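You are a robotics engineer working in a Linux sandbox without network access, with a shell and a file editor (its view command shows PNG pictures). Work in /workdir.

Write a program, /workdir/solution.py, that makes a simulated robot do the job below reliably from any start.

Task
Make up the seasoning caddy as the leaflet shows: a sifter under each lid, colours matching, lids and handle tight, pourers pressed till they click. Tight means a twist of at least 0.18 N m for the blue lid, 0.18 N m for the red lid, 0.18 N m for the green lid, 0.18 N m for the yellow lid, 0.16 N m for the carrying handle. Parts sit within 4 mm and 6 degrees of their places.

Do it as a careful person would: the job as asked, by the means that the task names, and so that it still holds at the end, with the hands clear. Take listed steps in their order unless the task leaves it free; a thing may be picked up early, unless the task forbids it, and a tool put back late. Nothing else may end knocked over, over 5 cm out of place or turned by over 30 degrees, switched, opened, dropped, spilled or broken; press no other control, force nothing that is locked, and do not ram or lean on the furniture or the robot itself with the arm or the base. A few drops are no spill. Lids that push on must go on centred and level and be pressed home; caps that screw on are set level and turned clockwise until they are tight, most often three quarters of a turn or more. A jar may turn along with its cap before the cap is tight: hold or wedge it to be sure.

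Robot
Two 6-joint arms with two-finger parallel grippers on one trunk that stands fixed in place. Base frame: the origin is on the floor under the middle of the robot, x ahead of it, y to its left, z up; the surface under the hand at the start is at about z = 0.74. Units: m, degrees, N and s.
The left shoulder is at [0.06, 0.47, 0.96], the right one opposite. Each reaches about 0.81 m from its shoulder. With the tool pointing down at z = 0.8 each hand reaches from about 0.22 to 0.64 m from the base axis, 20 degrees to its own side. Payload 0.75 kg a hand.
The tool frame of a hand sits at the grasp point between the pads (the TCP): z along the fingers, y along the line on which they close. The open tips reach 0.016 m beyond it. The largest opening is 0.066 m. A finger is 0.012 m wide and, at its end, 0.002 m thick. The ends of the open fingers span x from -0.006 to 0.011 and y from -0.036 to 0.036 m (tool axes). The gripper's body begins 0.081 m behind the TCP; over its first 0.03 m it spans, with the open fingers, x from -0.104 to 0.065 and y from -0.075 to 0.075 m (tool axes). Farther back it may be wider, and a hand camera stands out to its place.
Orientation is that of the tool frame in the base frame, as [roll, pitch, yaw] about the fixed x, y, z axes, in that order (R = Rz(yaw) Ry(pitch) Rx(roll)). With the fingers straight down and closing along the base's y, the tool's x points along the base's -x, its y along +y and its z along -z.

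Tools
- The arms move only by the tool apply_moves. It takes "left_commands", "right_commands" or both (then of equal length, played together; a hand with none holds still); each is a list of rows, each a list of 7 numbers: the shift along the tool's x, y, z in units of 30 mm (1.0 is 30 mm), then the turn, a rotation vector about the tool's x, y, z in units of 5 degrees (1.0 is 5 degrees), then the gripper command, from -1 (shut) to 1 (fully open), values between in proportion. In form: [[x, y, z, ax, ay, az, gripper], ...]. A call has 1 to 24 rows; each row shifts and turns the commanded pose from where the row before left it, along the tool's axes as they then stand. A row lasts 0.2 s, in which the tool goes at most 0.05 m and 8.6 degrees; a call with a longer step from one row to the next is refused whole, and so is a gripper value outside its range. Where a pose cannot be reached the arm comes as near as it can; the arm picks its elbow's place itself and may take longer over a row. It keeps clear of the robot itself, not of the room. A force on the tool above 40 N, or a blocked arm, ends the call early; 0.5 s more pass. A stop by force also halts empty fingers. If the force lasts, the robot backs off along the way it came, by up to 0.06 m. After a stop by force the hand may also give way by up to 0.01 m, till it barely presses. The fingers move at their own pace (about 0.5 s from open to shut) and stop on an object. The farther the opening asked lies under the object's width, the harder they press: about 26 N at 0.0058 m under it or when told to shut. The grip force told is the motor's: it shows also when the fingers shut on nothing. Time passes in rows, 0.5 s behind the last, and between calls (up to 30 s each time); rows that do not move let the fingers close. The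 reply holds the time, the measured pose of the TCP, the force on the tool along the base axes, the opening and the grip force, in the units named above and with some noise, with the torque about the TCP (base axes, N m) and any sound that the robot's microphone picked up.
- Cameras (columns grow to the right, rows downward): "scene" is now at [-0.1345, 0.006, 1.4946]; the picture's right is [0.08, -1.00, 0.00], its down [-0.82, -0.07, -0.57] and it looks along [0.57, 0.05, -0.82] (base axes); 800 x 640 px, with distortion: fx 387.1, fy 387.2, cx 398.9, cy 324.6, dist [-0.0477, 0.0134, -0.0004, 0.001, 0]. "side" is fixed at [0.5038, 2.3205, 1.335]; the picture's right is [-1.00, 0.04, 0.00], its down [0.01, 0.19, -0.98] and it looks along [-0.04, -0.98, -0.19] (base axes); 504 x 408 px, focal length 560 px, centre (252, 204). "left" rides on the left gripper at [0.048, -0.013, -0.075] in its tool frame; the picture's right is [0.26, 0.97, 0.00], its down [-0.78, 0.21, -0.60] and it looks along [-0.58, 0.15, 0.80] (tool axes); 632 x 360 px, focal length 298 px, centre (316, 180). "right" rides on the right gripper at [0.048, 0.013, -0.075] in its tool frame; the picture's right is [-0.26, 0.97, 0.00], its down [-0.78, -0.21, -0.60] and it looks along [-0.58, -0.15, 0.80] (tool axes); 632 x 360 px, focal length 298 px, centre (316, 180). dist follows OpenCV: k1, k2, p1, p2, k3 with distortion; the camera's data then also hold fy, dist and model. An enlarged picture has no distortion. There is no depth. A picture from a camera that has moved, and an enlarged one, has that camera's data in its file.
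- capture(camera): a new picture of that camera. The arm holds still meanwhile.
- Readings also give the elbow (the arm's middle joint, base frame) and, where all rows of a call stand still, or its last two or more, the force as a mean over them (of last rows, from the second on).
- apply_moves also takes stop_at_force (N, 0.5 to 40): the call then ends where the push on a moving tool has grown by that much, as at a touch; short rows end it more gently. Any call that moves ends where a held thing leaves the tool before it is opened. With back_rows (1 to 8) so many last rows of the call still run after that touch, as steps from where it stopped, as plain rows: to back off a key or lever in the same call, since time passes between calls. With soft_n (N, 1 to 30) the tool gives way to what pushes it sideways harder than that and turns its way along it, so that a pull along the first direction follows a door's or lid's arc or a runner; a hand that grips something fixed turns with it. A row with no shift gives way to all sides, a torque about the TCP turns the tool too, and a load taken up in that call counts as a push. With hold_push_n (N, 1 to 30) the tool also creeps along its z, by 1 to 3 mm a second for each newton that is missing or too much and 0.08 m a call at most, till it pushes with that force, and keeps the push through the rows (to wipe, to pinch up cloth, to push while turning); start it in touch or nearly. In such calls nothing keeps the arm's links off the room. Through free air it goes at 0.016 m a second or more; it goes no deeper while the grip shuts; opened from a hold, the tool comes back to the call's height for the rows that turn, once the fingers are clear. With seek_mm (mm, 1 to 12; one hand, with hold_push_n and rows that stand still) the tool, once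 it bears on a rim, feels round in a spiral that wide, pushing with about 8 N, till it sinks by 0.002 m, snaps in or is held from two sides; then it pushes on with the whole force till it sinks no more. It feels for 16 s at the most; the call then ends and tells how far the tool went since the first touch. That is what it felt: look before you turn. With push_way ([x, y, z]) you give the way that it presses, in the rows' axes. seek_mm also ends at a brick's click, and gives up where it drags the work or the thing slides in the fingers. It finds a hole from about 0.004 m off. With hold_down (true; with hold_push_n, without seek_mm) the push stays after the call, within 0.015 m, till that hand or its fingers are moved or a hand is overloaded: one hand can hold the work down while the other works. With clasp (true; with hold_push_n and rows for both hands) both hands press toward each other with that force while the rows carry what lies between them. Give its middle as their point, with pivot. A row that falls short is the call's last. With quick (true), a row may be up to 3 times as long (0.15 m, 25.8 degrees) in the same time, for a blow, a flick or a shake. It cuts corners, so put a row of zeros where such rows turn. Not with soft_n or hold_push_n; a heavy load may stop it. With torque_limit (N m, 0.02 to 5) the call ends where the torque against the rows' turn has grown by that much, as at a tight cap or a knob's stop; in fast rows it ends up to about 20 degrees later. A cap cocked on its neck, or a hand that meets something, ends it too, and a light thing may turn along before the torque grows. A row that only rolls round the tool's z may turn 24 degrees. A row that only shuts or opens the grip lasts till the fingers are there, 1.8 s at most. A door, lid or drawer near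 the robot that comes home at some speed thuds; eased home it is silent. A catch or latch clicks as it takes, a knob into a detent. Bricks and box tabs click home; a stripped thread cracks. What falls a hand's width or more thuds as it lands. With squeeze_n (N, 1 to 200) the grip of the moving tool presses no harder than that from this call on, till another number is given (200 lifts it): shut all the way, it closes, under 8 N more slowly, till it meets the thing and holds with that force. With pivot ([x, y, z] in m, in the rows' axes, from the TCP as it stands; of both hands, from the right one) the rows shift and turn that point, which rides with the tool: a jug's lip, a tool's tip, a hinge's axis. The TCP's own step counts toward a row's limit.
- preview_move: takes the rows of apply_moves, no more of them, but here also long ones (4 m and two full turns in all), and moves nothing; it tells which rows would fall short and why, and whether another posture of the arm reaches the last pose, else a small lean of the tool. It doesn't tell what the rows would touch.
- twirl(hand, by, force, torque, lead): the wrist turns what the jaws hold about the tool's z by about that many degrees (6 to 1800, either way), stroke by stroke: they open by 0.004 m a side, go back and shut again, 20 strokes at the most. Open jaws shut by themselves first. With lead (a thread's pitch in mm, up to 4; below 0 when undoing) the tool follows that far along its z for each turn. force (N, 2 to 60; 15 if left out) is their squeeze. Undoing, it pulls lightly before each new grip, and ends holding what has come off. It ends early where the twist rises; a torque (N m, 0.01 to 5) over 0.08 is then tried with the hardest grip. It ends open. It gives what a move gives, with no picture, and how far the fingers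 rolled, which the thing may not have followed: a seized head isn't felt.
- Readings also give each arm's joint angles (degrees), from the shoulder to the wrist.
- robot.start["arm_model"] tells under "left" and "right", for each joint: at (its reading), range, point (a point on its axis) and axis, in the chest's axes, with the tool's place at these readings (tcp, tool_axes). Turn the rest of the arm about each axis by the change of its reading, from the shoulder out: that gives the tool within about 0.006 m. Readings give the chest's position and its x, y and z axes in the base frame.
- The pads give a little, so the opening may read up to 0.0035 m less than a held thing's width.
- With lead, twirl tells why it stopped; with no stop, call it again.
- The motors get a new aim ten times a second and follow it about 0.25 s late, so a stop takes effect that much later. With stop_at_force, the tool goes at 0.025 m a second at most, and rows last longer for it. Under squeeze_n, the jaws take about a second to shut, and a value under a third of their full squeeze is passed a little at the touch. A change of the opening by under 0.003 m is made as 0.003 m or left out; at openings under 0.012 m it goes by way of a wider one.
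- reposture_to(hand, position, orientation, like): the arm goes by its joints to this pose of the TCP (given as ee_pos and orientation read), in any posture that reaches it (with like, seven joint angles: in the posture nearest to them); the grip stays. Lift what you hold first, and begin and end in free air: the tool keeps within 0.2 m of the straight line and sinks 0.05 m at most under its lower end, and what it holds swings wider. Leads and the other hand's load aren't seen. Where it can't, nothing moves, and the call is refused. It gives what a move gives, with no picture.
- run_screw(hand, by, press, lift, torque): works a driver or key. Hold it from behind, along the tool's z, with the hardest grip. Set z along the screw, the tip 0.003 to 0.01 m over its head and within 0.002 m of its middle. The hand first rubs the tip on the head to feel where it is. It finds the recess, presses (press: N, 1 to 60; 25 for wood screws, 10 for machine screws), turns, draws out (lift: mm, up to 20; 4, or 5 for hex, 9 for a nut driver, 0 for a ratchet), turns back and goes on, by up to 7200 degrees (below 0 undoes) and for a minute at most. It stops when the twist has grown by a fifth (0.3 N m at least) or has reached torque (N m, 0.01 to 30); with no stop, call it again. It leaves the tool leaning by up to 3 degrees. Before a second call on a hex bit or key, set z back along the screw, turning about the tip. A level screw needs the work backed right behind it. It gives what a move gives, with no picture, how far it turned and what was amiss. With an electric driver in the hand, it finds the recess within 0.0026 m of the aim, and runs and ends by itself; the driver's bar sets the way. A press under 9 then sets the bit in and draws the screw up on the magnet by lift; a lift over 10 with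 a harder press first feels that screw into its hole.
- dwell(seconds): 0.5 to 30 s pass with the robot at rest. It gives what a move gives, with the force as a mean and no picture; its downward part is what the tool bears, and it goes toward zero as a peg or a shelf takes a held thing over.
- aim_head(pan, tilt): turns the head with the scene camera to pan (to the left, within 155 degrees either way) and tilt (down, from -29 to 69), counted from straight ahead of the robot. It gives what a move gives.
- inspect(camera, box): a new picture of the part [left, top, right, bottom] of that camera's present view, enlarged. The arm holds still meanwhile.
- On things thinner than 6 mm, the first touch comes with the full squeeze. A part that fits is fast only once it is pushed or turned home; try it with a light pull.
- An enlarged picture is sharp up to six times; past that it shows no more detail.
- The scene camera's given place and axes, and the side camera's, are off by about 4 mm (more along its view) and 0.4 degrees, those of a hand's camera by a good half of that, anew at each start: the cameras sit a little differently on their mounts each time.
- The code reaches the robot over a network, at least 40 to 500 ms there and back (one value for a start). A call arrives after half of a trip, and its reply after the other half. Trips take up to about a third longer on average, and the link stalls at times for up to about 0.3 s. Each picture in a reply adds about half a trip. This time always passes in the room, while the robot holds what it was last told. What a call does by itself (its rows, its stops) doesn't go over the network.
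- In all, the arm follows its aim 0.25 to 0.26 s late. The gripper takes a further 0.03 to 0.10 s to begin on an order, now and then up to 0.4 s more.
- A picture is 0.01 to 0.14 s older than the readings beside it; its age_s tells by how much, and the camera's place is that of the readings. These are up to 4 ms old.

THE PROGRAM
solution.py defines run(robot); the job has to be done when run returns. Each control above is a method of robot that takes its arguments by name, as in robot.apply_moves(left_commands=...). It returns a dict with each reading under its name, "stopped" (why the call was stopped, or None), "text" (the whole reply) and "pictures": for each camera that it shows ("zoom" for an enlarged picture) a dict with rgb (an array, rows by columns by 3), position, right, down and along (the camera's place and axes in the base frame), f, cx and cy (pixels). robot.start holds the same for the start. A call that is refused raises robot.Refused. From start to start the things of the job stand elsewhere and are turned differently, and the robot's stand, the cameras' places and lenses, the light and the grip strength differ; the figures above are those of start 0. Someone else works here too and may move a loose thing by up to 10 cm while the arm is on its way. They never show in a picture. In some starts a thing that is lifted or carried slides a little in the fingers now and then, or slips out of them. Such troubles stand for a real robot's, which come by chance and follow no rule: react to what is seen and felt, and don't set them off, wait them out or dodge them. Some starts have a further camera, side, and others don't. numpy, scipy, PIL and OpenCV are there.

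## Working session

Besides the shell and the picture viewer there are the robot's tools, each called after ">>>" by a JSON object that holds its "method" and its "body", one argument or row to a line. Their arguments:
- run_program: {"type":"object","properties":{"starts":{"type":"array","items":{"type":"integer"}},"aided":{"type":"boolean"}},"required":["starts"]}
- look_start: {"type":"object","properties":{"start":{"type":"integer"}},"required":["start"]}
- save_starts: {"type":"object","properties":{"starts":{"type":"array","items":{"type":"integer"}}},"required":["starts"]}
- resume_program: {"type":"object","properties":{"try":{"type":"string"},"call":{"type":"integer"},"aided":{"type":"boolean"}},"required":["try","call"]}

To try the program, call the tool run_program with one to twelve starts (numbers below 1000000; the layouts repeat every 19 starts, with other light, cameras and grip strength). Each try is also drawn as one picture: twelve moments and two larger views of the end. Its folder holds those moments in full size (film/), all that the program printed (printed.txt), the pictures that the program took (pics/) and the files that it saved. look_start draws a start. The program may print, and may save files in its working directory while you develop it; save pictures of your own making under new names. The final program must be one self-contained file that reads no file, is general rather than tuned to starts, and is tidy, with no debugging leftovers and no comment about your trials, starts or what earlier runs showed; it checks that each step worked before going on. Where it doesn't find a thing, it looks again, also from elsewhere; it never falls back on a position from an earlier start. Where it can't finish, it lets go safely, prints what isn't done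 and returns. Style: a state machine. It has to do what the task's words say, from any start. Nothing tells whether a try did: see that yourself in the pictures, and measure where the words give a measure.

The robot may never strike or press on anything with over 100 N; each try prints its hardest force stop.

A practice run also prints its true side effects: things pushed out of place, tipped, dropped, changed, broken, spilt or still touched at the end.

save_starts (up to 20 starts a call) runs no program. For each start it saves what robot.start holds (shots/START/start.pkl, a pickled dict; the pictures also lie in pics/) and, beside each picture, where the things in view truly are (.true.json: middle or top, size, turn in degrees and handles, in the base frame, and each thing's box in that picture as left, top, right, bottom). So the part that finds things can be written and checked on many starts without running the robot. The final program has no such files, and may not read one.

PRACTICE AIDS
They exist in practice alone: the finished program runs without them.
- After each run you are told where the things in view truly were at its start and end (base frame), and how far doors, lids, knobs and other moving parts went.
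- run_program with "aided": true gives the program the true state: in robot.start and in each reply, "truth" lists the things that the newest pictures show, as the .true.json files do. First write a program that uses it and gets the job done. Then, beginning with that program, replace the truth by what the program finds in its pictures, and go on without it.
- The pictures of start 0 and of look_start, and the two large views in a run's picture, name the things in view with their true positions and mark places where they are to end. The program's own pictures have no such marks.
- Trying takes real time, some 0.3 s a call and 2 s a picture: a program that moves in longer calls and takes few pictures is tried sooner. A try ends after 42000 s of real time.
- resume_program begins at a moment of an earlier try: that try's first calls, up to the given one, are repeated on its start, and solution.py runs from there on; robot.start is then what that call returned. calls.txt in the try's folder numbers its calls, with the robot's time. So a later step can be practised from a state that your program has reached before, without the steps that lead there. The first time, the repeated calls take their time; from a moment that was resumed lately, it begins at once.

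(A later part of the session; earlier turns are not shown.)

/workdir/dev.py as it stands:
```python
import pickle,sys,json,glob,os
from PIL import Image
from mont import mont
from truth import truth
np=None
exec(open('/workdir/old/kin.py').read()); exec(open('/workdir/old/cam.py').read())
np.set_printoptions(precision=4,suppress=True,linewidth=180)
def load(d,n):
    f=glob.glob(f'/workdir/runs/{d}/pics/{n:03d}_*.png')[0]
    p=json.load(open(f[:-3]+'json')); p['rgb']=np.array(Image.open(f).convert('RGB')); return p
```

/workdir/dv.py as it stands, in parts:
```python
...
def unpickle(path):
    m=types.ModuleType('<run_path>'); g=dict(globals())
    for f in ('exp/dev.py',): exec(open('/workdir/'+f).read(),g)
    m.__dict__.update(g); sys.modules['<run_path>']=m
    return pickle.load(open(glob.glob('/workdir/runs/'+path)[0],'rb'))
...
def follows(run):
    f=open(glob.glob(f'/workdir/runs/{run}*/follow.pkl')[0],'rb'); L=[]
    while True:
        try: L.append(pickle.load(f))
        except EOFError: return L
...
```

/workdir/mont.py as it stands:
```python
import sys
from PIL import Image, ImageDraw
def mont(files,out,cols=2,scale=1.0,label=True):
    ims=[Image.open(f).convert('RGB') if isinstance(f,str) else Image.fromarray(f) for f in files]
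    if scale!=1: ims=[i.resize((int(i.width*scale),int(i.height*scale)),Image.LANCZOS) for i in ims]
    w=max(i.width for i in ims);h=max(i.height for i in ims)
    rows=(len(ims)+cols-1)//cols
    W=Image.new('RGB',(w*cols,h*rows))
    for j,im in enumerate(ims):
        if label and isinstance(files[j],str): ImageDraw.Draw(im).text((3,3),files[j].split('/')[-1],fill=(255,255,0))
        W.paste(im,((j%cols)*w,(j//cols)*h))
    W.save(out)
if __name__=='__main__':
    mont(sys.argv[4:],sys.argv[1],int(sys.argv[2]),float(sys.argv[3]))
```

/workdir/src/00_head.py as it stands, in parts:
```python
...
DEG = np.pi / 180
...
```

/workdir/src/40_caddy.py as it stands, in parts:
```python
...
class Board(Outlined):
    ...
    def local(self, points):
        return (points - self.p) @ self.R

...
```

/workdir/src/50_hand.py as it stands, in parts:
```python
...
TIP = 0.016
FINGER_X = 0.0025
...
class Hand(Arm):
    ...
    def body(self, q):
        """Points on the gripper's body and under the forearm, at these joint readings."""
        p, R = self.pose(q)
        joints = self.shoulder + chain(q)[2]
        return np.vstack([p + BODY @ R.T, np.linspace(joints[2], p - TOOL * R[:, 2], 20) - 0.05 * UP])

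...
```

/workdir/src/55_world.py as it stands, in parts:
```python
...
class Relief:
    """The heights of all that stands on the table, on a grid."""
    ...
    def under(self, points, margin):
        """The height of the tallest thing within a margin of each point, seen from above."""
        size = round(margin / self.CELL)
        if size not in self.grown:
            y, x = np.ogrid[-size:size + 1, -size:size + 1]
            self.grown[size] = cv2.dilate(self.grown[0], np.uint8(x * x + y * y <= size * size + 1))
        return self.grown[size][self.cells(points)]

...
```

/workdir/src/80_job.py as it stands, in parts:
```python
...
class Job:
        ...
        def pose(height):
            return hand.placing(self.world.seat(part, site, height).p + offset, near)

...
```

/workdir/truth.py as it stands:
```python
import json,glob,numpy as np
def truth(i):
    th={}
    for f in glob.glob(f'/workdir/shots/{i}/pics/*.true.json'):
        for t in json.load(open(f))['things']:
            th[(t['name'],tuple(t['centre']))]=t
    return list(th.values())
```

```bash
cd /workdir && cat src/80_job.py
```

```text
# ---------------------------------------------------------------- the job

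PITCH = 0.003
# In N m: the twist that counts as tight, and what at least is allowed for the friction in the wrist.
TIGHT, LEAST_IDLE_TWIST = 0.18, 0.15
# Downward pushes in N: to seat a part, to keep a jar from turning along, and to make a pourer click.
SEATING_PUSH = 4.0
SCREW_PUSHES = (9.0, 13.0)
PRESS_PUSHES = (0, 6, 12, 16, 20, 24, 27, 30, 32)
# Where a part is tried again when it has met the rim of its seat.
RETRY_OFFSETS = [np.zeros(3), np.zeros(3), *(0.0013 * heading(np.array([0, 180, 90, 270]) * DEG))]
ATTEMPTS = 6


class Job:
    """The state machine. Each state is a method that does its work and returns the next state."""

    def __init__(self, robot):
        self.robot = robot
        self.hands = [Hand(robot, side) for side in SIDES]
        self.eye = Eye(robot)
        self.world = None
        self.steps = list(ASSEMBLY)
        self.hand = self.source = None
        self.slides = 0
        self.failures = Counter()

    def run(self, state):
        while state:
            try:
                state = state()
            except (Trouble, self.robot.Refused) as trouble:
                print(f"{self.doing()}: {trouble}")
                self.failures[len(self.steps)] += 1
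                state = self.recover

    def doing(self):
        return step_name(*self.steps[0]) if self.steps else "clearing the hands"

    # -- moves that mind the room

    def other(self, hand):
        return self.hands[hand is self.hands[0]]

    def upper_first(self):
        return sorted(self.hands, key=lambda hand: -hand.pose()[0][2])

    def travel(self, hand, q, opening=None):
        """Takes a hand over everything to these joint readings."""
        hand.opening = opening or hand.opening
        other = self.other(hand)
        route = None if q is None else plan_route(hand, Relief(self.world), hand.q, q, max(hand.opening, hand.width),
                                                  other.points(other.q, other.width))
        if route is None:
            raise Trouble(f"no free way for the {hand.name} hand")
        hand.run([q for a, b in itertools.pairwise(route) for q in joint_steps(a, b)])

    def hover(self, stance, point, height):
        """Takes the open hand at least this high over a stance, and returns its view of a point there."""
        self.travel(stance.hand, viewpoint(Relief(self.world), stance, point, height), stance.opening)
        return stance.hand.look()

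    def descend(self, stance, p, R, height):
        """Takes a hand to this height over a pose near a stance, and straight down to that pose."""
        hand = stance.hand
        q = hand.solve(p, R, stance.q)
        self.travel(hand, q if q is None else raised(hand, q, p[2] + height))
        hand.move(p + 0.02 * UP, R)
        hand.settle(p, R)

    def reach(self, stance, part):
        """Takes the open hand down round a part that lies a little off where a stance expects it."""
        self.descend(stance, grasp_point(part, stance.grasp, stance.R), stance.R, clearance(part, stance))

    def park(self, *hands):
        for hand in hands or self.upper_first():
            if not hand.parked():
                self.travel(hand, hand.rest)
            if not hand.aim_known:
                hand.restart(hand.rest)

    # -- looks at the caddy

    def see_caddy(self, hand, view):
        """Brings the caddy's pose up to date from a hand's view. Returns whether it has stayed where it was."""
        last, other = self.world.caddy, self.other(hand)
        covering = ([hand.carried()] if hand.held else []) + ([] if other.parked() else [other])
        if not follow_caddy(self.world, view, covering):
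            raise Trouble(f"the {hand.name} camera does not make out the caddy")
        return norm(self.world.caddy.p - last.p) + 0.15 * abs(wrap(self.world.caddy.yaw - last.yaw)) < 0.008

    def see_seated(self, view, part):
        """A part on the caddy as a view shows it, near the pose given."""
        view = view.without(self.world.before(part, view.p))
        found = fit_part([view], part, np.diag([0.0015, 0.0015, 0.003]), np.diag([1, 1, 0]) * DEG,
                         (0.005, 0.003, 0.002, 0.001, 0.001))[0]
        if found.plainness(view) < PLAIN:
            raise Trouble(f"the {part} is not seen on its seat")
        return found

    def sight_top(self, stance):
        """Hovers over a stance, and returns the part of the present step upright where the camera sees it."""
        part, site = self.steps[0]
        top = self.world.on_caddy(part.kind, site)
        view = self.hover(stance, top.mark, clearance(top, stance))
        if not self.see_caddy(stance.hand, view):
            raise Trouble("the caddy has moved")
        top = self.see_seated(view, self.world.on_caddy(part.kind, site)).righted()
        self.world.fit(top, site)
        return top

    def to_go(self, part):
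        """How far the part of the present step stands above its home."""
        return part.p[2] - self.world.caddy.site(self.steps[0][1], SEATS[part.kind].home)[2]

    # -- states: getting ready

    def set_up(self):
        """Takes stock of the table, and calibrates each hand on the caddy."""
        for hand in self.hands:
            hand.restart(hand.rest)
        world = self.eye.first_survey()
        self.eye.survey(world, SIDES)
        for hand in self.hands:
            hand.calibrate(world.caddy)
        self.world = world
        return self.survey

    def survey(self):
        self.park()
        if not self.steps:
            return self.finish
        part, site = self.steps[0]
        self.eye.survey(self.world, SIDES if self.world.missing else [USUAL_SIDE[part.kind]])
        return self.slide

    def slide(self):
        """Draws the caddy to where both hands can work on it."""
        part, site = self.steps[0]
        path = plan_slide(self.world) if self.slides < 8 else None
        hand, pinch, count = plan_pinch(self.world, self.hands, path) if path else (None, None, 0)
        if hand is None:
            return self.fasten if (part.kind, site) in self.world.fitted else self.fetch
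        self.slides += 1
        wall = pinch[0]
        p, R = pinch_pose(path[0], *pinch)
        stance = Stance(0, hand, None, p, R, hand.solve(p, R), wall.width + 0.016)
        if not self.see_caddy(hand, self.hover(stance, p, 0.04)):
            raise Trouble("the caddy has moved")
        self.descend(stance, *pinch_pose(self.world.caddy, *pinch), 0.04)
        hand.close_on(wall.width)
        hand.run(hand.path([pinch_pose(caddy, *pinch) for caddy in path[1:count]]), free=False)
        hand.release(stance.opening)
        self.world.caddy = path[count - 1]
        hand.rise(0.04)
        return self.survey

    # -- states: bringing a part

    def candidates(self):
        """The loose parts that would do for the present step."""
        wanted = self.steps[0][0]
        return [part for part in self.world.loose if (part.kind, part.colour) == (wanted.kind, wanted.colour)]

    def target(self):
        part, site = self.steps[0]
        return self.world.seat(part, site, SEATS[part.kind].rest)

    def search(self):
        """Looks over the table with the hands' cameras for a part that the scene camera does not show."""
        for hand in self.hands:
            for spot, q in plan_lookouts(self.world, hand):
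                self.travel(hand, q, OPEN)
                find_missing(self.world, hand.look(), [self.steps[0][0]], spot, 0.16)
                if self.candidates():
                    self.park()
                    return self.fetch
            self.park()
        raise Trouble("it is nowhere to be seen")

    def fetch(self):
        """Picks the part up so that the same hand can seat it."""
        if not self.candidates():
            return self.search
        plans = [(plan_transfer(self.hands, Relief(self.world, [part]), part, self.target()), part)
                 for part in self.candidates()]
        plans = [(*plan, part) for plan, part in plans if plan]
        if not plans:
            return self.fetch_handle if self.steps[0][0].kind == "handle" else self.relay
        _, stance, _, part = min(plans, key=lambda plan: plan[0])
        self.pick(part, stance)
        return self.place

    def relay(self):
        """Moves the part to a spot from which a hand can seat it."""
        for part in self.candidates():
            plan = plan_relay(self.world, self.hands, Relief(self.world, [part]), part, self.target())
            if plan:
                _, pick, drop, spot = plan
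                self.pick(part, pick)
                self.set_down(drop, spot)
                return self.survey
        raise Trouble("no hand can bring it")

    def fetch_handle(self):
        """Picks the handle up so that the other hand can take it over."""
        handle = self.candidates()[0]
        relief, stud = Relief(self.world, [handle]), self.world.caddy.site("stud")
        best = {(stance.hand, stance.grasp): stance for stance in reversed(plan_pick(self.hands, relief, handle))}
        for stance in sorted(best.values(), key=lambda stance: stance.cost):
            if plan_handover(stance.hand, self.other(stance.hand), relief, handle, stance.grasp, stud):
                self.pick(handle, stance)
                return self.hand_over
        raise Trouble("no hand can bring it")

    def hand_over(self):
        """The hand that holds the handle by its rod stands it up, and the other takes its knob."""
        giver, taker = self.hand, self.other(self.hand)
        plan = plan_handover(giver, taker, Relief(self.world), giver.held, giver.grasp, self.world.caddy.site("stud"))
        if plan is None:
            raise Trouble("the hands cannot pass it on")
        _, give, take = plan
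        self.travel(giver, give.q)
        giver.see_load(giver.look())
        handle = giver.carried()
        view = self.hover(take, handle.mark, clearance(handle, take))
        handle = fit_part([view], handle, 0.003 * np.eye(3), DEG * np.eye(3), (0.005, 0.003, 0.002, 0.001))[0]
        if handle.plainness(view) < PLAIN:
            raise Trouble(f"the {taker.name} camera does not make it out")
        self.reach(take._replace(R=between(UP, handle.axis) @ take.R), handle)
        taker.take(handle, take.grasp)
        giver.release(give.opening + 0.01)
        self.hand = taker
        p, R = giver.pose()
        giver.move(p - 0.04 * R[:, 2])
        self.park(giver)
        return self.place

    def pick(self, part, stance):
        self.hand = hand = stance.hand
        found = refind(self.world, self.hover(stance, part.mark, clearance(part, stance)), part, 0.009)
        if found is None:
            raise Trouble(f"the {hand.name} camera does not see it where it was")
        stance = stance._replace(R=between(part.axis, found.axis) @ stance.R)
        self.reach(stance, found)
        hand.take(found, stance.grasp)
        self.world.loose.remove(part)
        self.source = stance, found
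        hand.rise(0.04)
        hand.check_load()

    def set_down(self, stance, part):
        """Sets what a hand holds down in the pose of this part, and lets go."""
        hand = stance.hand
        self.descend(stance, *hand.placing(part.p, stance.R, part.axis), 0.035)
        hand.release(stance.opening)
        self.world.loose.append(part)
        hand.rise(clearance(part, stance))

    def place(self):
        """Brings the held part over its seat, sets it in, and looks whether it sits there."""
        hand, (part, site) = self.hand, self.steps[0]
        seat = SEATS[part.kind]
        for _ in range(3):
            options = stances(hand, Relief(self.world), self.target(), hand.grasp, 0.035)
            if not options:
                raise Trouble(f"the {hand.name} hand cannot reach its seat")
            stance = min(options, key=lambda stance: stance.cost + 0.2 * norm(stance.q - hand.q))
            p, R = hand.placing(self.world.seat(part, site, seat.entry + 0.016).p, stance.R)
            self.travel(hand, hand.solve(p, R, stance.q))
            view = hand.look()
            hand.see_load(view)
            if self.see_caddy(hand, view):
                break
        else:
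            raise Trouble("the caddy keeps moving")
        self.insert(hand, stance.R)
        seated = hand.carried()
        hand.release(stance.opening)
        self.world.fit(seated, site)
        hand.rise(clearance(seated, stance))
        view = self.hover(stance, seated.mark, clearance(seated, stance))
        del self.world.fitted[part.kind, site]
        self.see_caddy(hand, view.without([seated]))
        target = self.target()
        found = self.see_seated(view, target)
        if norm((found.p - target.p)[:2]) > 0.003 or found.p[2] > target.p[2] + 0.003 or found.axis[2] < np.cos(5 * DEG):
            self.world.loose.append(found)
            raise Trouble("it does not sit in its seat")
        self.world.fit(part.posed(at_height((found.mark + seated.mark) / 2, target.p[2])), site)
        return self.fasten

    def insert(self, hand, near):
        """Lowers the held part into its seat, trying again where it meets the rim."""
        part, site = self.steps[0]
        seat = SEATS[part.kind]

        def pose(height):
            return hand.placing(self.world.seat(part, site, height).p + offset, near)

        def is_down():
            return hand.carried().p[2] < self.target().p[2] + 0.0025

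        for offset in RETRY_OFFSETS:
            hand.move(*pose(seat.entry + 0.008))
            view = hand.look()
            hand.see_load(view)
            self.see_caddy(hand, view)
            hand.settle(*pose(seat.entry + 0.004))
            hand.move(*pose(seat.rest - 0.002), step=0.005, free=False)
            if is_down():
                return
            hand.move(*pose(seat.rest - 0.002), force=-SEATING_PUSH * UP, free=False)
            if is_down():
                return hand.ease()
            hand.move(*pose(seat.entry + 0.014), free=False)
        raise Trouble("it does not go into its seat")

    # -- states: fastening a part

    def fasten(self):
        kind = self.steps[0][0].kind
        return {"lid": self.screw, "handle": self.screw, "pourer": self.press}.get(kind, self.step_done)

    def at_site(self):
        """The relief without the parts at the present step's site."""
        return Relief(self.world, [key for key in self.world.fitted if key[1] == self.steps[0][1]])

    def screw(self):
        """Runs a lid or the handle down its thread. The handle comes tight so, as the caddy holds against it."""
        part, site = self.steps[0]
        run = plan_stroke(self.hands, self.at_site(), self.world.on_caddy(part.kind, site))
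        if run is None:
            raise Trouble("no hand can turn it")
        self.park(self.other(run[0].hand))
        cap = self.sight_top(run[0])
        for push in SCREW_PUSHES:
            tight = self.turn(run, cap, push)
            cap = self.sight_top(run[0])
            if part.kind == "lid" and self.to_go(cap) < 0.0018:
                break
            if tight and self.to_go(cap) < 0.0025:
                return self.step_done
        if part.kind == "handle":
            raise Trouble("it does not come tight")
        return self.tighten

    def tighten(self):
        """One hand holds a jar while the other twists its lid tight."""
        site = self.steps[0][1]
        jar, lid = self.world.on_caddy("jar", site), self.world.on_caddy("lid", site)
        plan = plan_tightening(self.hands, self.at_site(), jar, lid)
        if plan is None:
            raise Trouble("the hands cannot both reach it")
        _, hold, run = plan
        holder, turner = hold.hand, run[0].hand
        self.park(turner)
        self.reach(hold, jar.posed(at_height(self.sight_top(hold).p, jar.p[2])))
        holder.close_on(width_at(jar, hold.grasp.height))
        tight = self.turn(run, self.sight_top(run[0]), 0.0)
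        lid = self.sight_top(run[0])
        self.park(turner)
        holder.release(hold.opening)
        holder.rise(clearance(lid, hold))
        if not tight or self.to_go(lid) > 0.0025:
            raise Trouble("it does not come tight")
        return self.step_done

    def turn(self, run, cap, push):
        """Turns a cap home, stroke by stroke, and takes the hand off. Returns whether it was felt to be tight."""
        hand = run[0].hand
        self.reach(run[0], cap)
        hand.run(hand.path([(grasp_point(cap, stance.grasp, stance.R), stance.R) for stance in run[1:5]]))
        limit = max(hand.twist(), LEAST_IDLE_TWIST) + TIGHT
        sinking, over = PITCH * swept(run) / (2 * np.pi), 0
        for _ in np.arange(0, max(self.to_go(cap), 0) + 0.0015, sinking):
            over += hand.stroke(run, cap, push, limit)
            cap = cap.shifted(-np.clip(self.to_go(cap), 0, sinking) * UP)
            if over >= 2:
                break
        self.world.fit(cap, self.steps[0][1])
        hand.rise(clearance(cap, run[0]))
        return over >= 2

    def press(self):
        """Presses a pourer by its collar, with a fingertip on each side of its spout, till it clicks."""
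        part, site = self.steps[0]
        options = plan_pick(self.hands, self.at_site(), self.world.on_caddy(part.kind, site), PRESS)
        if not options:
            raise Trouble("no hand can press it")
        stance = options[0]
        hand, R = stance.hand, stance.R
        self.park(self.other(hand))
        pourer = self.sight_top(stance)
        # Leaning fingers bear with a corner of their tips.
        p = grasp_point(pourer, stance.grasp, R) - 0.004 * min(stance.grasp.angle / (15 * DEG), 1) * R[:, 0]
        hand.opening = 0.014
        self.descend(stance, p + 0.004 * UP, R, 0.035)
        for push in PRESS_PUSHES:
            hand.run([hand.solve(p, R, stance.q)], force=-push * UP, free=False)
            clicked = "snap" in hand.reply["text"]
            if clicked:
                break
        hand.move(p + 0.01 * UP, R, free=False)
        hand.rise(0.025)
        if not clicked:
            raise Trouble("it does not click")
        self.sight_top(stance)
        return self.step_done

    def step_done(self):
        print(f"{self.doing()}: done")
        self.steps.pop(0)
        for hand in self.hands:
            hand.mishaps.clear()
        return self.survey

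    # -- states: trouble, and the end

    def recover(self):
        """Takes the hands off the work after a failure, and puts back what they hold."""
        failures = self.failures[len(self.steps)]
        if failures > ATTEMPTS + 2:
            return self.give_up
        for hand in self.upper_first() if self.world else []:
            if not hand.parked():
                hand.mishaps.append(hand.pose()[1])
                hand.withdraw()
            if hand.held:
                self.set_down(*self.source)
            self.park(hand)
        if failures >= ATTEMPTS:
            return self.give_up
        return self.survey if self.world else self.set_up

    def give_up(self):
        print("Not done:", ", ".join(step_name(*step) for step in self.steps) or "clearing the hands")

    def finish(self):
        print("The caddy is made up.")


def run(robot):
    job = Job(robot)
    job.run(job.set_up)
```

```bash
cd /workdir && cat build.py exp/dev.py exp/full.py res.sh vs.py; sed -n 1,200p dv.py
```

```text
import sys,glob
src=''.join(open(f).read() for f in sorted(glob.glob('/workdir/src/*.py')))
for f in sys.argv[1:]: src+='\n\n'+open(f).read()
open('/workdir/solution.py','w').write(src.rstrip()+'\n')
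compile(src,'solution.py','exec')
import pickle, time, sys, types, os, glob
from PIL import Image
np.set_printoptions(precision=2,suppress=True,linewidth=200)
class Proxy:
    def __init__(s,robot): s.attach(robot); s.n=0; s.start=dict(robot.start); s.t=0
    def attach(s,robot): s.__dict__['robot']=robot; s.Refused=robot.Refused
    def __getstate__(s): return dict(n=s.n,t=s.t,start={k:v for k,v in s.start.items() if k!='pictures'})
    def __setstate__(s,d): s.__dict__.update(d)
    def __getattr__(s,name):
        f=getattr(s.__dict__['robot'],name)
        def call(**k):
            s.n+=1; r=f(**k); s.last=r; s.t=r.get('t',s.t)
            odd=[l for l in r['text'].split('\n') if l and not l.startswith(('left','right','t:','chest','head','truth','mean'))] if name in('apply_moves','dwell') else []
            if odd: log('TEXT',str(odd)[:300])
            return r
        return call
def _register():
    m=types.ModuleType(__name__); m.__dict__.update(globals()); sys.modules[__name__]=m
_LOG=open('dev.log','a') if 'runs' in os.getcwd() else sys.stdout
JOB=[None]
def log(*a): print('[%d %.0fs]'%(JOB[0].robot.n,JOB[0].robot.t) if JOB[0] else '',*a,file=_LOG,flush=True)
def checkpoint(job,name=''):
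    _register(); keep=[h.sightings for h in job.hands]
    for h in job.hands: h.sightings=[]
    pickle.dump(job,open(f'ck_{job.robot.n}.pkl','wb')); log('checkpoint',name)
    for h,k in zip(job.hands,keep): h.sightings=k
def restore(robot,run,n):
    _register(); job=pickle.load(open(glob.glob(f'/workdir/runs/{run}*/ck_{n}.pkl')[0],'rb')); job.robot.attach(robot); JOB[0]=job
    for h in job.hands: h.__dict__.setdefault('mishaps',[])
    return job
def dump(name,obj):
    _register(); pickle.dump(obj,open(name+'.pkl','wb'))
def truth_now(job,*names):
    T=job.robot.capture(camera='scene').get('truth') or []
    for t in T:
        if any(n in t['name'] for n in names): log('   truth',t['name'],t['centre'],t['yaw'],t['tilt'])
def shot(tag,v,*parts):
    im=np.ascontiguousarray(np.clip(v.rgb*(1-.35*v.hidden[...,None]),0,255).astype(np.uint8))
    for p in parts:
        for g in p.edges(v.p):
            for u in v.project(g[0]):
                if np.all(np.abs(u)<5000): cv2.circle(im,(int(round(u[0])),int(round(u[1]))),1,(255,0,255),-1)
    cv2.putText(im,'%d %s'%(JOB[0].robot.n,tag),(5,20),0,.6,(255,255,0),2)
    Image.fromarray(im).save('v_%04d_%s.jpg'%(JOB[0].robot.n,tag),quality=88)
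def _wrap(owner,name,after):
    f=owner[name] if isinstance(owner,dict) else getattr(owner,name)
    def g(*a,**k):
        before=after(None,*a,pre=True)
        try: r=f(*a,**k)
        except Trouble as e: after(e,*a,pre=before); raise
        after(r,*a,pre=before); return r
    g.__name__=name
    if isinstance(owner,dict): owner[name]=g
    else: setattr(owner,name,g)
def _see_load(r,h,v,pre):
    if pre is True: return h.held
    log('  load',h.held,'shift',(h.held.p-pre.p)*1e3,'axis',(h.held.axis-pre.axis)/DEG,'plain %.2f'%h.carried().plainness(v),'w %.1f'%(h.width*1e3),r or ''); shot('load',v,h.carried())
def _refind(r,w,v,part,reach,pre):
    if pre is True: return 0
    if v.size[0]==632:
        log('  refind',part,*((((r.middle-part.middle)*1e3),'turn %.0f'%(angle_between(r.axis,part.axis)/DEG),'plain %.2f'%r.plainness(v.without(w.before(r,v.p)))) if r else ('NONE',))); shot('refind',v,r or part)
    elif r is None: log('  scene lost',part,part.p)
def _follow(r,w,v,*a,pre):
    if pre is True: return w.caddy
    d=(w.caddy.state-pre.state)*[1e3,1e3,1/DEG]
    if not r or np.abs(d).max()>1 or v.size[0]!=632: log('  caddy','hand' if v.size[0]==632 else 'scene',r,d,w.caddy.state*[1e3,1e3,1/DEG])
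    if not r: shot('nocaddy',v.without([*w.parts(),*(a[0] if a else [])]),w.caddy)
def _seated(r,job,v,part,*a,pre):
    if pre is True: return 0
    ok=isinstance(r,Part); log('  seated',part,*(((r.p-part.p)*1e3,r.axis[:2]/DEG,'plain %.2f'%r.plainness(v.without(job.world.before(r,v.p)))) if ok else (r,))); shot('seated',v,r if ok else part)
def _move(r,h,p,*a,pre):
    if pre is True: return 0
    if VERBOSE: log('    move',h.name,'err',(h.pose()[0]-p)*1e3,'F',h.force,('foot z %.1f'%((h.carried().p[2]-TOP+WELL_DEPTH)*1e3)) if h.held else '')
VERBOSE=True
_wrap(Hand,'see_load',_see_load); _wrap(globals(),'refind',_refind); _wrap(globals(),'follow_caddy',_follow); _wrap(Job,'see_seated',_seated); _wrap(Hand,'move',_move)
def drive(job,state,until=lambda job,state:False):
    while state and not until(job,state):
        name=state.__name__
        if name in('fetch','place','screw','press','tighten','hand_over','recover','finish','relay','search','fetch_handle'): checkpoint(job,name+' '+job.doing())
        t0=time.process_time()
        try: state=state()
        except (Trouble,job.robot.Refused) as trouble:
            log('TROUBLE',name,job.doing(),trouble); print(f'{job.doing()}: {trouble}'); job.failures[len(job.steps)]+=1; state=job.recover
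    return state
def begin(robot):
    job=Job(Proxy(robot)); JOB[0]=job; return job
def only(job,*keys): job.steps=[(p,s) for p,s in ASSEMBLY if (p.kind,s) in keys or p.kind in keys]
_follow0=Arm.follow
def _follow_logged(self,qs,force=(0,0,0),torque=(0,0,0),free=True,**k):
    q0,aim0,play=self.q.copy(),self.aim.copy(),self.play.copy()
    r=_follow0(self,qs,force,torque,free,**k)
    if 'runs' in os.getcwd():
        with open('follow.pkl','ab') as f: pickle.dump(dict(n=self.robot.n,hand=self.name,q0=q0,aim0=aim0,play=play,qs=np.array(qs),q=self.q,aim=self.aim,free=free,force=force,held=self.held and self.held.kind,F=self.force,T=self.torque,stop=r),f)
    return r
Arm.follow=_follow_logged
VERBOSE=False
_turn0=Job.turn
def _turn(self,run,cap,push):
    log('  turn',run[0].hand.name,'tilt %.0f'%(run[0].grasp.angle/DEG),'x%d'%len(run),'open %.0f'%(run[0].opening*1e3),'to go %.1f'%(self.to_go(cap)*1e3),push)
    return _turn0(self,run,cap,push)
Job.turn=_turn
_ease0=Hand.ease
def _ease(h):
    log('    ease Fz',h.force[2],'twists',np.array(TW)); TW.clear(); _ease0(h)
Hand.ease=_ease
def run(robot):
    job=begin(robot); drive(job,job.set_up)
TW=[]; _twist0=Hand.twist
def _twist(h): TW.append(_twist0(h)); return TW[-1]
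Hand.twist=_twist
#!/bin/bash
# res.sh RUN CALL STATE : build a solution that resumes
cat > exp/resume.py <<F
VERBOSE=${4:-False}
def run(robot):
    job=restore(robot,'$1',$2); drive(job,job.$3)
F
python3 build.py exp/dev.py exp/full.py exp/resume.py
# sheet of debug views: python3 vs.py RUNDIR [filter...]
import sys,glob,numpy as np
from PIL import Image
fs=[f for f in sorted(glob.glob(f'/workdir/runs/{sys.argv[1]}*/v_*.jpg')) if len(sys.argv)<3 or any(k in f.split('/')[-1] for k in sys.argv[2:])]
ims=[np.array(Image.open(f).resize((632,360))) for f in fs[:12]]; print(len(fs))
cols=3 if len(ims)>4 else 2
ims+=[ims[0]*0]*(-len(ims)%cols)
Image.fromarray(np.vstack([np.hstack(ims[k:k+cols]) for k in range(0,len(ims),cols)])).save('/workdir/tmp/a.png')
import pickle,sys,json,glob,os,time
from PIL import Image
from mont import mont
from truth import truth
for _f in sorted(glob.glob('/workdir/src/*.py')): exec(compile(open(_f).read(),_f,'exec'))
np.set_printoptions(precision=4,suppress=True,linewidth=180)
def load(d,n):
    f=glob.glob(f'/workdir/runs/{d}/pics/{n:03d}_*.png')[0]
    p=json.load(open(f[:-3]+'json')); p['rgb']=np.array(Image.open(f).convert('RGB')); return p
class Fake:
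    def __init__(s,start): s.start=start
def start(i): return pickle.load(open(f'/workdir/shots/{i}/start.pkl','rb'))
def dots(im,px,col=(255,0,255),r=0):
    for u in np.asarray(px).reshape(-1,2):
        if np.all(np.abs(u)<5000): cv2.circle(im,(int(round(u[0])),int(round(u[1]))),r,col,-1)
    return im

import types
def unpickle(path):
    m=types.ModuleType('<run_path>'); g=dict(globals())
    for f in ('exp/dev.py',): exec(open('/workdir/'+f).read(),g)
    m.__dict__.update(g); sys.modules['<run_path>']=m
    return pickle.load(open(glob.glob('/workdir/runs/'+path)[0],'rb'))
def sheet(ims,out='tmp/a.png',cols=3):
    h=max(i.shape[0] for i in ims); w=max(i.shape[1] for i in ims)
    ims=[np.pad(np.clip(i,0,255).astype(np.uint8),((0,h-i.shape[0]),(0,w-i.shape[1]),(0,0))) for i in ims]
    ims=ims+[ims[0]*0]*(-len(ims)%cols)
    Image.fromarray(np.vstack([np.hstack(ims[k:k+cols]) for k in range(0,len(ims),cols)])).save(out)
def img(v,k=1): return np.ascontiguousarray(np.clip(v.rgb*k,0,255).astype(np.uint8))
def plane(v,o,u,w,ur,wr,mm=4,k=1,grid=10):
    """resample view on the plane o+a*u+b*w (mm ranges), with a grid"""
    a=np.arange(ur[0],ur[1],1/mm); b=np.arange(wr[1],wr[0],-1/mm)
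    P=o+(a[None,:,None]*u+b[:,None,None]*w)*1e-3
    im=np.ascontiguousarray(np.clip(sample(v.rgb,v.project(P))*k,0,255).astype(np.uint8))
    for x in range(-300,300,grid):
        for y in range(-300,300,grid):
            c=(int(round((x-ur[0])*mm)),int(round((wr[1]-y)*mm))); cv2.circle(im,c,2 if x==0 or y==0 else 1,(255,0,255) if (x%50 and y%50) else (0,255,255),-1)
    return im
def overlay(v,part,half=None,size=360,reach=3):
    c=v.project(part.at(part.height/2)); half=half or int(v.scale(part.p)*max(.045,part.height*.62)); k=size/(2*half)
    M=np.array([[k,0,size/2-k*c[0]],[0,k,size/2-k*c[1]]]); im=cv2.warpAffine(img(v),M,(size,size),flags=cv2.INTER_CUBIC)
    T=lambda px: px*k+M[:,2]
    for g in part.edges(v.p): dots(im,T(v.project(g[0])),(0,255,255),1)
    dots(im,T(part.trace(v,reach)[1]),(255,0,255),1)
    return im
def survey(i): return pickle.load(open(glob.glob(f'/workdir/runs/02[67]_start{19+i}/log.pkl')[0],'rb'))
def views_of(i,true=False):
    """survey views of layout i, corrected on the caddy"""
    L=survey(i); pic=L['scene']
    v=View(pic,gain=ROOM_GREY/np.median(pic['rgb'].reshape(-1,3),0))
    cad,sc=search_caddy(v,np.array([.47,.07]),0.25,np.arange(0,360,3)*DEG); gain=BAMBOO/cad.colour(v)
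    z=View(L['middle'],gain=gain); cad,sh=fit_board(z,cad,(0.008,0.006,0.004,0.002))
    if true:
        t=[t for t in L['truth'] if 'caddy' in t['name']][0]; z0=z; c2=Caddy(*t['centre'][:2],cad.yaw)
        z2,e,sh2=register(z.moved(np.r_[0,0,0,c2.p-cad.p],cad.p),c2); cad=c2
    else: z2,e,sh2=register(z,cad)
    out={}
    for k in ('scene','left','middle','right'):
        out[k]=w=View(L[k],gain=gain); w.p=z2.p; w.R=z2.R
    return out,cad,L['truth'],sh2
def world_of(i):
    d=pickle.load(open('/workdir/tmp/worlds.pkl','rb'))[i]
    w=World(Caddy(*d['caddy'])); w.trays={k:Tray(*s) for k,s in d['trays'].items()}; w.leaflet=Leaflet(*d['leaflet']); w.edge=TableEdge(*d['edge'])
    w.loose=[Part(*p) for p in d['loose']]
    return w,[Hand(Fake(start(i)),n) for n in ('left','right')]
def plot(w,path=(),size=1.6):
    r=Relief(w); im=np.uint8(np.clip((r.grown[0]-.735)*2500,0,255))[:420,150:750][::-1,::-1]
    im=np.ascontiguousarray(cv2.cvtColor(im,cv2.COLOR_GRAY2RGB))
    T=lambda p: np.int32(np.stack([599-((p[...,1]+.9)/.002-150),419-p[...,0]/.002],-1))
    cv2.polylines(im,[T(np.array([w.edge.at(0,-.6),w.edge.at(0,.6)]))],False,(0,0,255),1)
    for k,c in enumerate(path):
        if k%4==0 or k==len(path)-1: cv2.polylines(im,[T(np.array([c.at(x,y) for x,y in((.15,.075),(-.15,.075),(-.15,-.075),(.15,-.075))]))],True,(255,0,0) if k==len(path)-1 else (0,160,0),1)
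    if path: dots(im,T(np.array([path[-1].site(n) for n in SPICES])),(255,255,0),3)
    return im[:340]
def follows(run):
    f=open(glob.glob(f'/workdir/runs/{run}*/follow.pkl')[0],'rb'); L=[]
    while True:
        try: L.append(pickle.load(f))
        except EOFError: return L
def hand_view(run,ck,hand,png):
    """the view of a hand at a checkpoint, from a saved picture"""
    job=unpickle(f'{run}*/ck_{ck}.pkl'); h=[h for h in job.hands if h.name==hand][0]
    f=glob.glob(f'/workdir/runs/{run}*/pics/{png}')[0]; p=json.load(open(f[:-3]+'json')); p['rgb']=np.array(Image.open(f).convert('RGB'))
    v=View(p,h.camera(),h.gain); h.hide_fingers(v); return job,h,v
```

```bash
cd /workdir && sed -i "s/not l.startswith(('left','right','t:','chest','head','truth','mean'))/not l.startswith(('left','right','t:','chest','head','truth','mean','stops so far'))/" exp/dev.py && grep -v "TEXT \['stops so far: 1, the hardest at 40 N'\]" runs/038_start7/dev.log | cut -c1-170 | sed -n '32,100p'; python3 vs.py 038 0889 0902 0914 0916 0940 0946
```

```text
[1037 1773s]     ease Fz 19.0 twists [0.38 0.29 0.2  0.28 0.36]
[1043 1784s]   seated green lid [-1.26  0.16  0.2 ] [-0.24 -0.09] plain 0.69
[1043 1784s] checkpoint tighten green lid
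[1048 1802s]   seated green lid [ 0.35  0.02 -0.27] [ 0.04 -0.56] plain 0.52
[1056 1818s]   seated green lid [0.44 1.25 1.72] [-0.38  0.37] plain 0.86
[1056 1818s]   turn left tilt 40 x5 open 58 to go 1.6 0.0
[1066 1831s]     ease Fz 2.1 twists [0.28 1.32]
[1072 1838s]     ease Fz 1.5 twists [1.13]
[1077 1843s]   seated green lid [1.06 2.73 1.73] [-0.2   1.23] plain 0.83
[1081 1854s] TROUBLE tighten green lid it does not come tight
[1081 1854s] checkpoint recover green lid
[1081 1854s]     ease Fz -7.5 twists []
[1088 1866s]   caddy scene True [ 0.32  0.73 -0.02] [438.79  79.09  -3.72]
[1088 1866s] checkpoint screw green lid
[1091 1876s]   seated green lid [-0.81 -2.77 -2.44] [-0.32 -0.26] plain 0.63
[1091 1876s]   turn left tilt 20 x22 open 63 to go 0.6 9.0
[1111 1900s]     ease Fz 13.8 twists [0.04 0.24 0.23 0.24 0.25 0.2  0.23 0.26 0.25]
[1124 1919s]     ease Fz 17.4 twists [0.18 0.24 0.23 0.11 0.18 0.26 0.23 0.3 ]
[1129 1931s]   seated green lid [-0.34 -0.28  0.63] [-0.27 -0.33] plain 0.65
[1129 1931s] checkpoint tighten green lid
[1134 1950s]   seated green lid [ 0.32  1.19 -0.36] [ 0.08 -0.64] plain 0.55
[1143 1966s]   seated green lid [0.29 0.86 0.41] [-0.17  0.39] plain 0.84
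[1143 1966s]   turn left tilt 40 x5 open 58 to go 0.7 0.0
[1154 1980s]     ease Fz 2.7 twists [0.23 1.1 ]
[1161 1988s]     ease Fz 0.7 twists [0.95]
[1166 1994s]   seated green lid [0.34 2.47 0.74] [0.23 1.77] plain 0.80
[1174 2014s]   caddy scene True [-0.35  0.93  0.1 ] [438.8   79.74  -3.54]
[1174 2014s] checkpoint fetch yellow lid
[1177 2022s]   refind yellow lid [ 0.53  0.01 -0.1 ] turn 0 plain 0.99
[1183 2030s] checkpoint place yellow lid
[1185 2034s]   load yellow lid shift [-0.35  0.08  0.13] axis [ 0.34  0.12 -0.28] plain 0.73 w 45.3 
[1187 2036s]   load yellow lid shift [ 0.01  0.   -0.03] axis [-0.05 -0.01  0.04] plain 0.73 w 45.3 
[1193 2043s]   seated yellow lid [-0.22  0.58 -0.07] [-0.41  0.07] plain 0.92
[1193 2043s] checkpoint screw yellow lid
[1198 2062s]   seated yellow lid [-0.05  1.06  0.48] [-0.19 -0.1 ] plain 0.98
[1198 2062s]   turn left tilt 30 x14 open 63 to go 6.9 9.0
[1214 2082s]     ease Fz 14.6 twists [ 0.04  0.01  0.03 -0.08 -0.04 -0.01]
[1227 2099s]     ease Fz 15.9 twists [0.17 0.07 0.05 0.05 0.07]
[1240 2116s]     ease Fz 14.8 twists [0.23 0.09 0.12 0.15 0.12]
[1253 2133s]     ease Fz 17.4 twists [0.09 0.03 0.01 0.08 0.11]
[1264 2149s]     ease Fz 15.8 twists [0.09 0.08 0.07 0.03 0.1 ]
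[1276 2165s]     ease Fz 18.3 twists [0.2  0.06 0.1  0.05 0.02]
[1287 2181s]     ease Fz 17.0 twists [0.12 0.03 0.05 0.1  0.08]
[1297 2195s]     ease Fz 16.8 twists [0.17 0.12 0.23 0.24 0.19]
[1310 2212s]     ease Fz 15.6 twists [0.28 0.23 0.13 0.04 0.14]
[1320 2227s]     ease Fz 17.5 twists [0.13 0.3  0.17 0.13 0.19]
[1330 2241s]     ease Fz 16.9 twists [0.26 0.19 0.31 0.22 0.19]
[1336 2251s]   caddy hand True [-3.32  2.45  0.15] [436.08  81.35  -3.53]
[1336 2251s]   seated yellow lid [ 0.1  -0.14  0.35] [-0.45 -0.02] plain 0.97
[1336 2251s] checkpoint tighten yellow lid
[1341 2270s]   seated yellow lid [ 0.55 -0.22 -0.1 ] [-0.5  -0.58] plain 0.99
[1350 2286s]   seated yellow lid [0.34 1.17 0.53] [-0.07  0.51] plain 1.00
[1350 2286s]   turn left tilt 40 x5 open 54 to go 0.8 0.0
[1360 2299s]     ease Fz 1.6 twists [0.15 1.36]
[1367 2308s]     ease Fz 1.3 twists [0.95]
[1372 2313s]   seated yellow lid [ 1.93 -0.72  0.49] [0.09 0.37] plain 1.00
[1378 2333s] checkpoint finish clearing the hands
7
```

View /workdir/tmp/a.png

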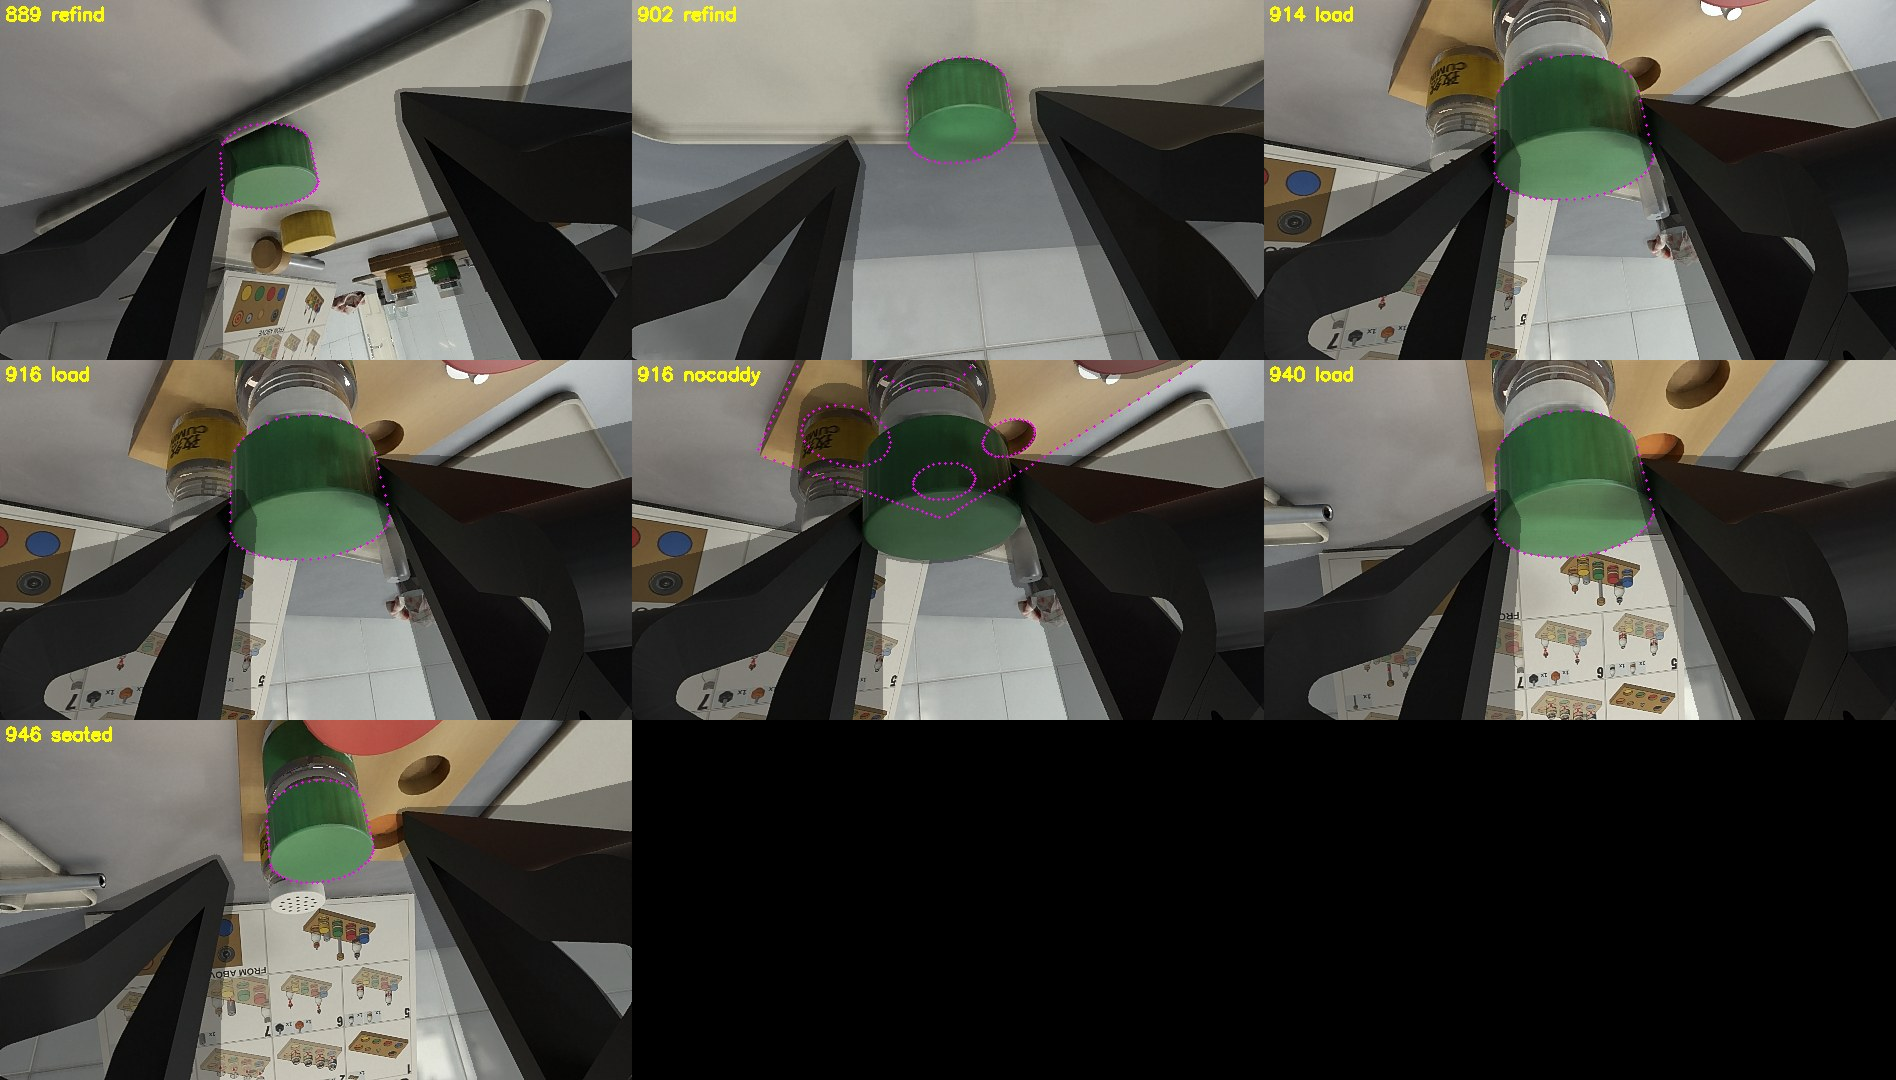

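```bash
cd /workdir && cat > t10.py <<'E'
from dv import *
job=unpickle('038*/ck_886.pkl'); h=job.hands[1]
L=[f for f in follows('038') if 886<f['n']<=893]
w=job.world
lid=[p for p in w.loose if p.colour=='green'][0]
tr=w.trays['right']
print('lid',lid.p,'local',tr.local(lid.p),tr.state)
for f in L:
    p,R=h.pose(f['q']); pt,Rt=h.pose(f['qs'][-1])
    print(f['n'],len(f['qs']),'p',p,'target',pt,'F',f['F'],'q',f['q']/DEG,f['stop'])
    for s in(1,-1):
        tip=p+R@[FINGER_X,s*.0313,TIP]; print('   tip',tr.local(tip))
    print('  tilt',np.arccos(-R[2,2])/DEG,'body min',h.body(f['q'])[:,2].min(), 'body x min',h.body(f['q'])[:,0].min())
    b=h.body(f['q']); r=Relief(w,[lid]); d=b[:,2]-r.under(b,0.01); k=d.argmin(); print('   closest',b[k],d[k])
E
python3 t10.py; ls runs/038_start7; grep -n -E "^ *(88[6-9]|89[0-3])" runs/038_start7/calls.txt | cut -c1-200
```

```text
lid [ 0.54 -0.4   0.74] local [-0.02 -0.1  -0.01] [ 0.55 -0.3   0.01]
888 23 p [ 0.5  -0.45  0.79] target [ 0.53 -0.43  0.8 ] F [-8.4  1.3  2.5] q [  -7.83   33.52  101.67   31.7    53.17 -110.3 ] None
   tip [-0.08 -0.14  0.02]
   tip [-0.02 -0.15  0.02]
  tilt 28.447789705814234 body min 0.8172007267709372 body x min 0.2730995624848613
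   closest [ 0.51 -0.54  0.82] 0.07720071723419408
890 5 p [ 0.51 -0.41  0.79] target [ 0.54 -0.4   0.8 ] F [ 0.6 -0.3  5.7] q [  -3.49   34.16  100.55   32.62   51.79 -107.2 ] None
   tip [-0.08 -0.1   0.02]
   tip [-0.01 -0.12  0.02]
  tilt 28.46429203312484 body min 0.8166531483429385 body x min 0.277130060871099
   closest [ 0.52 -0.51  0.82] 0.07665313880619529
891 2 p [ 0.51 -0.41  0.79] target [ 0.54 -0.4   0.79] F [-8.8 -1.6 18.5] q [  -3.62   34.97   99.83   34.51   50.93 -109.2 ] None
   tip [-0.07 -0.1   0.02]
   tip [-0.01 -0.11  0.02]
  tilt 29.45790350529547 body min 0.81378089033166 body x min 0.28009776848320717
   closest [ 0.52 -0.51  0.81] 0.07378088079491685
892 4 p [ 0.52 -0.41  0.79] target [ 0.54 -0.4   0.77] F [3.  1.  1.6] q [  -3.64   35.43   99.32   36.13   50.05 -111.1 ] stopped in row 4 (right hand): the force on the tool passed its limit at 40 N (the readings are from after the stop); the commanded pose is now the measured one
   tip [-0.06 -0.1   0.02]
   tip [ 0.   -0.11  0.02]
  tilt 30.274919633219014 body min 0.8129414914638432 body x min 0.2817824755130638
   closest [ 0.53 -0.51  0.81] 0.07294148192710004
893 1 p [ 0.52 -0.41  0.79] target [ 0.52 -0.41  0.79] F [ 1.2 -0.6  0.6] q [  -3.36   35.43   99.32   36.13   50.05 -114.1 ] None
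   tip [-0.06 -0.1   0.02]
   tip [ 0.   -0.11  0.02]
  tilt 30.269202468887848 body min 0.8126523211637623 body x min 0.2818425698125052
   closest [ 0.48 -0.5   0.81] 0.07265231162701913
calls.txt
ck_1043.pkl
ck_1081.pkl
ck_1088.pkl
ck_1129.pkl
ck_1174.pkl
ck_1183.pkl
ck_1193.pkl
ck_1336.pkl
ck_1378.pkl
ck_886.pkl
ck_892.pkl
ck_900.pkl
ck_911.pkl
ck_916.pkl
ck_927.pkl
ck_936.pkl
ck_946.pkl
dev.log
film
film.png
follow.pkl
pics
printed.txt
solution.py
v_0889_refind.jpg
v_0902_refind.jpg
v_0914_load.jpg
v_0916_load.jpg
v_0916_nocaddy.jpg
v_0929_refind.jpg
v_0938_load.jpg
v_0940_load.jpg
v_0946_seated.jpg
v_0951_seated.jpg
v_1043_seated.jpg
v_1048_seated.jpg
v_1056_seated.jpg
v_1077_seated.jpg
v_1091_seated.jpg
v_1129_seated.jpg
v_1134_seated.jpg
v_1143_seated.jpg
v_1166_seated.jpg
v_1177_refind.jpg
v_1185_load.jpg
v_1187_load.jpg
v_1193_seated.jpg
v_1198_seated.jpg
v_1336_seated.jpg
v_1341_seated.jpg
v_1350_seated.jpg
v_1372_seated.jpg
886:886 1530.7 s inspect
887:887 1536.9 s apply_moves
888:888 1538.9 s apply_moves
889:889 1539.0 s capture
890:890 1541.0 s apply_moves
891:891 1542.6 s apply_moves
892:892 1544.2 s apply_moves
893:893 1545.2 s apply_moves
```

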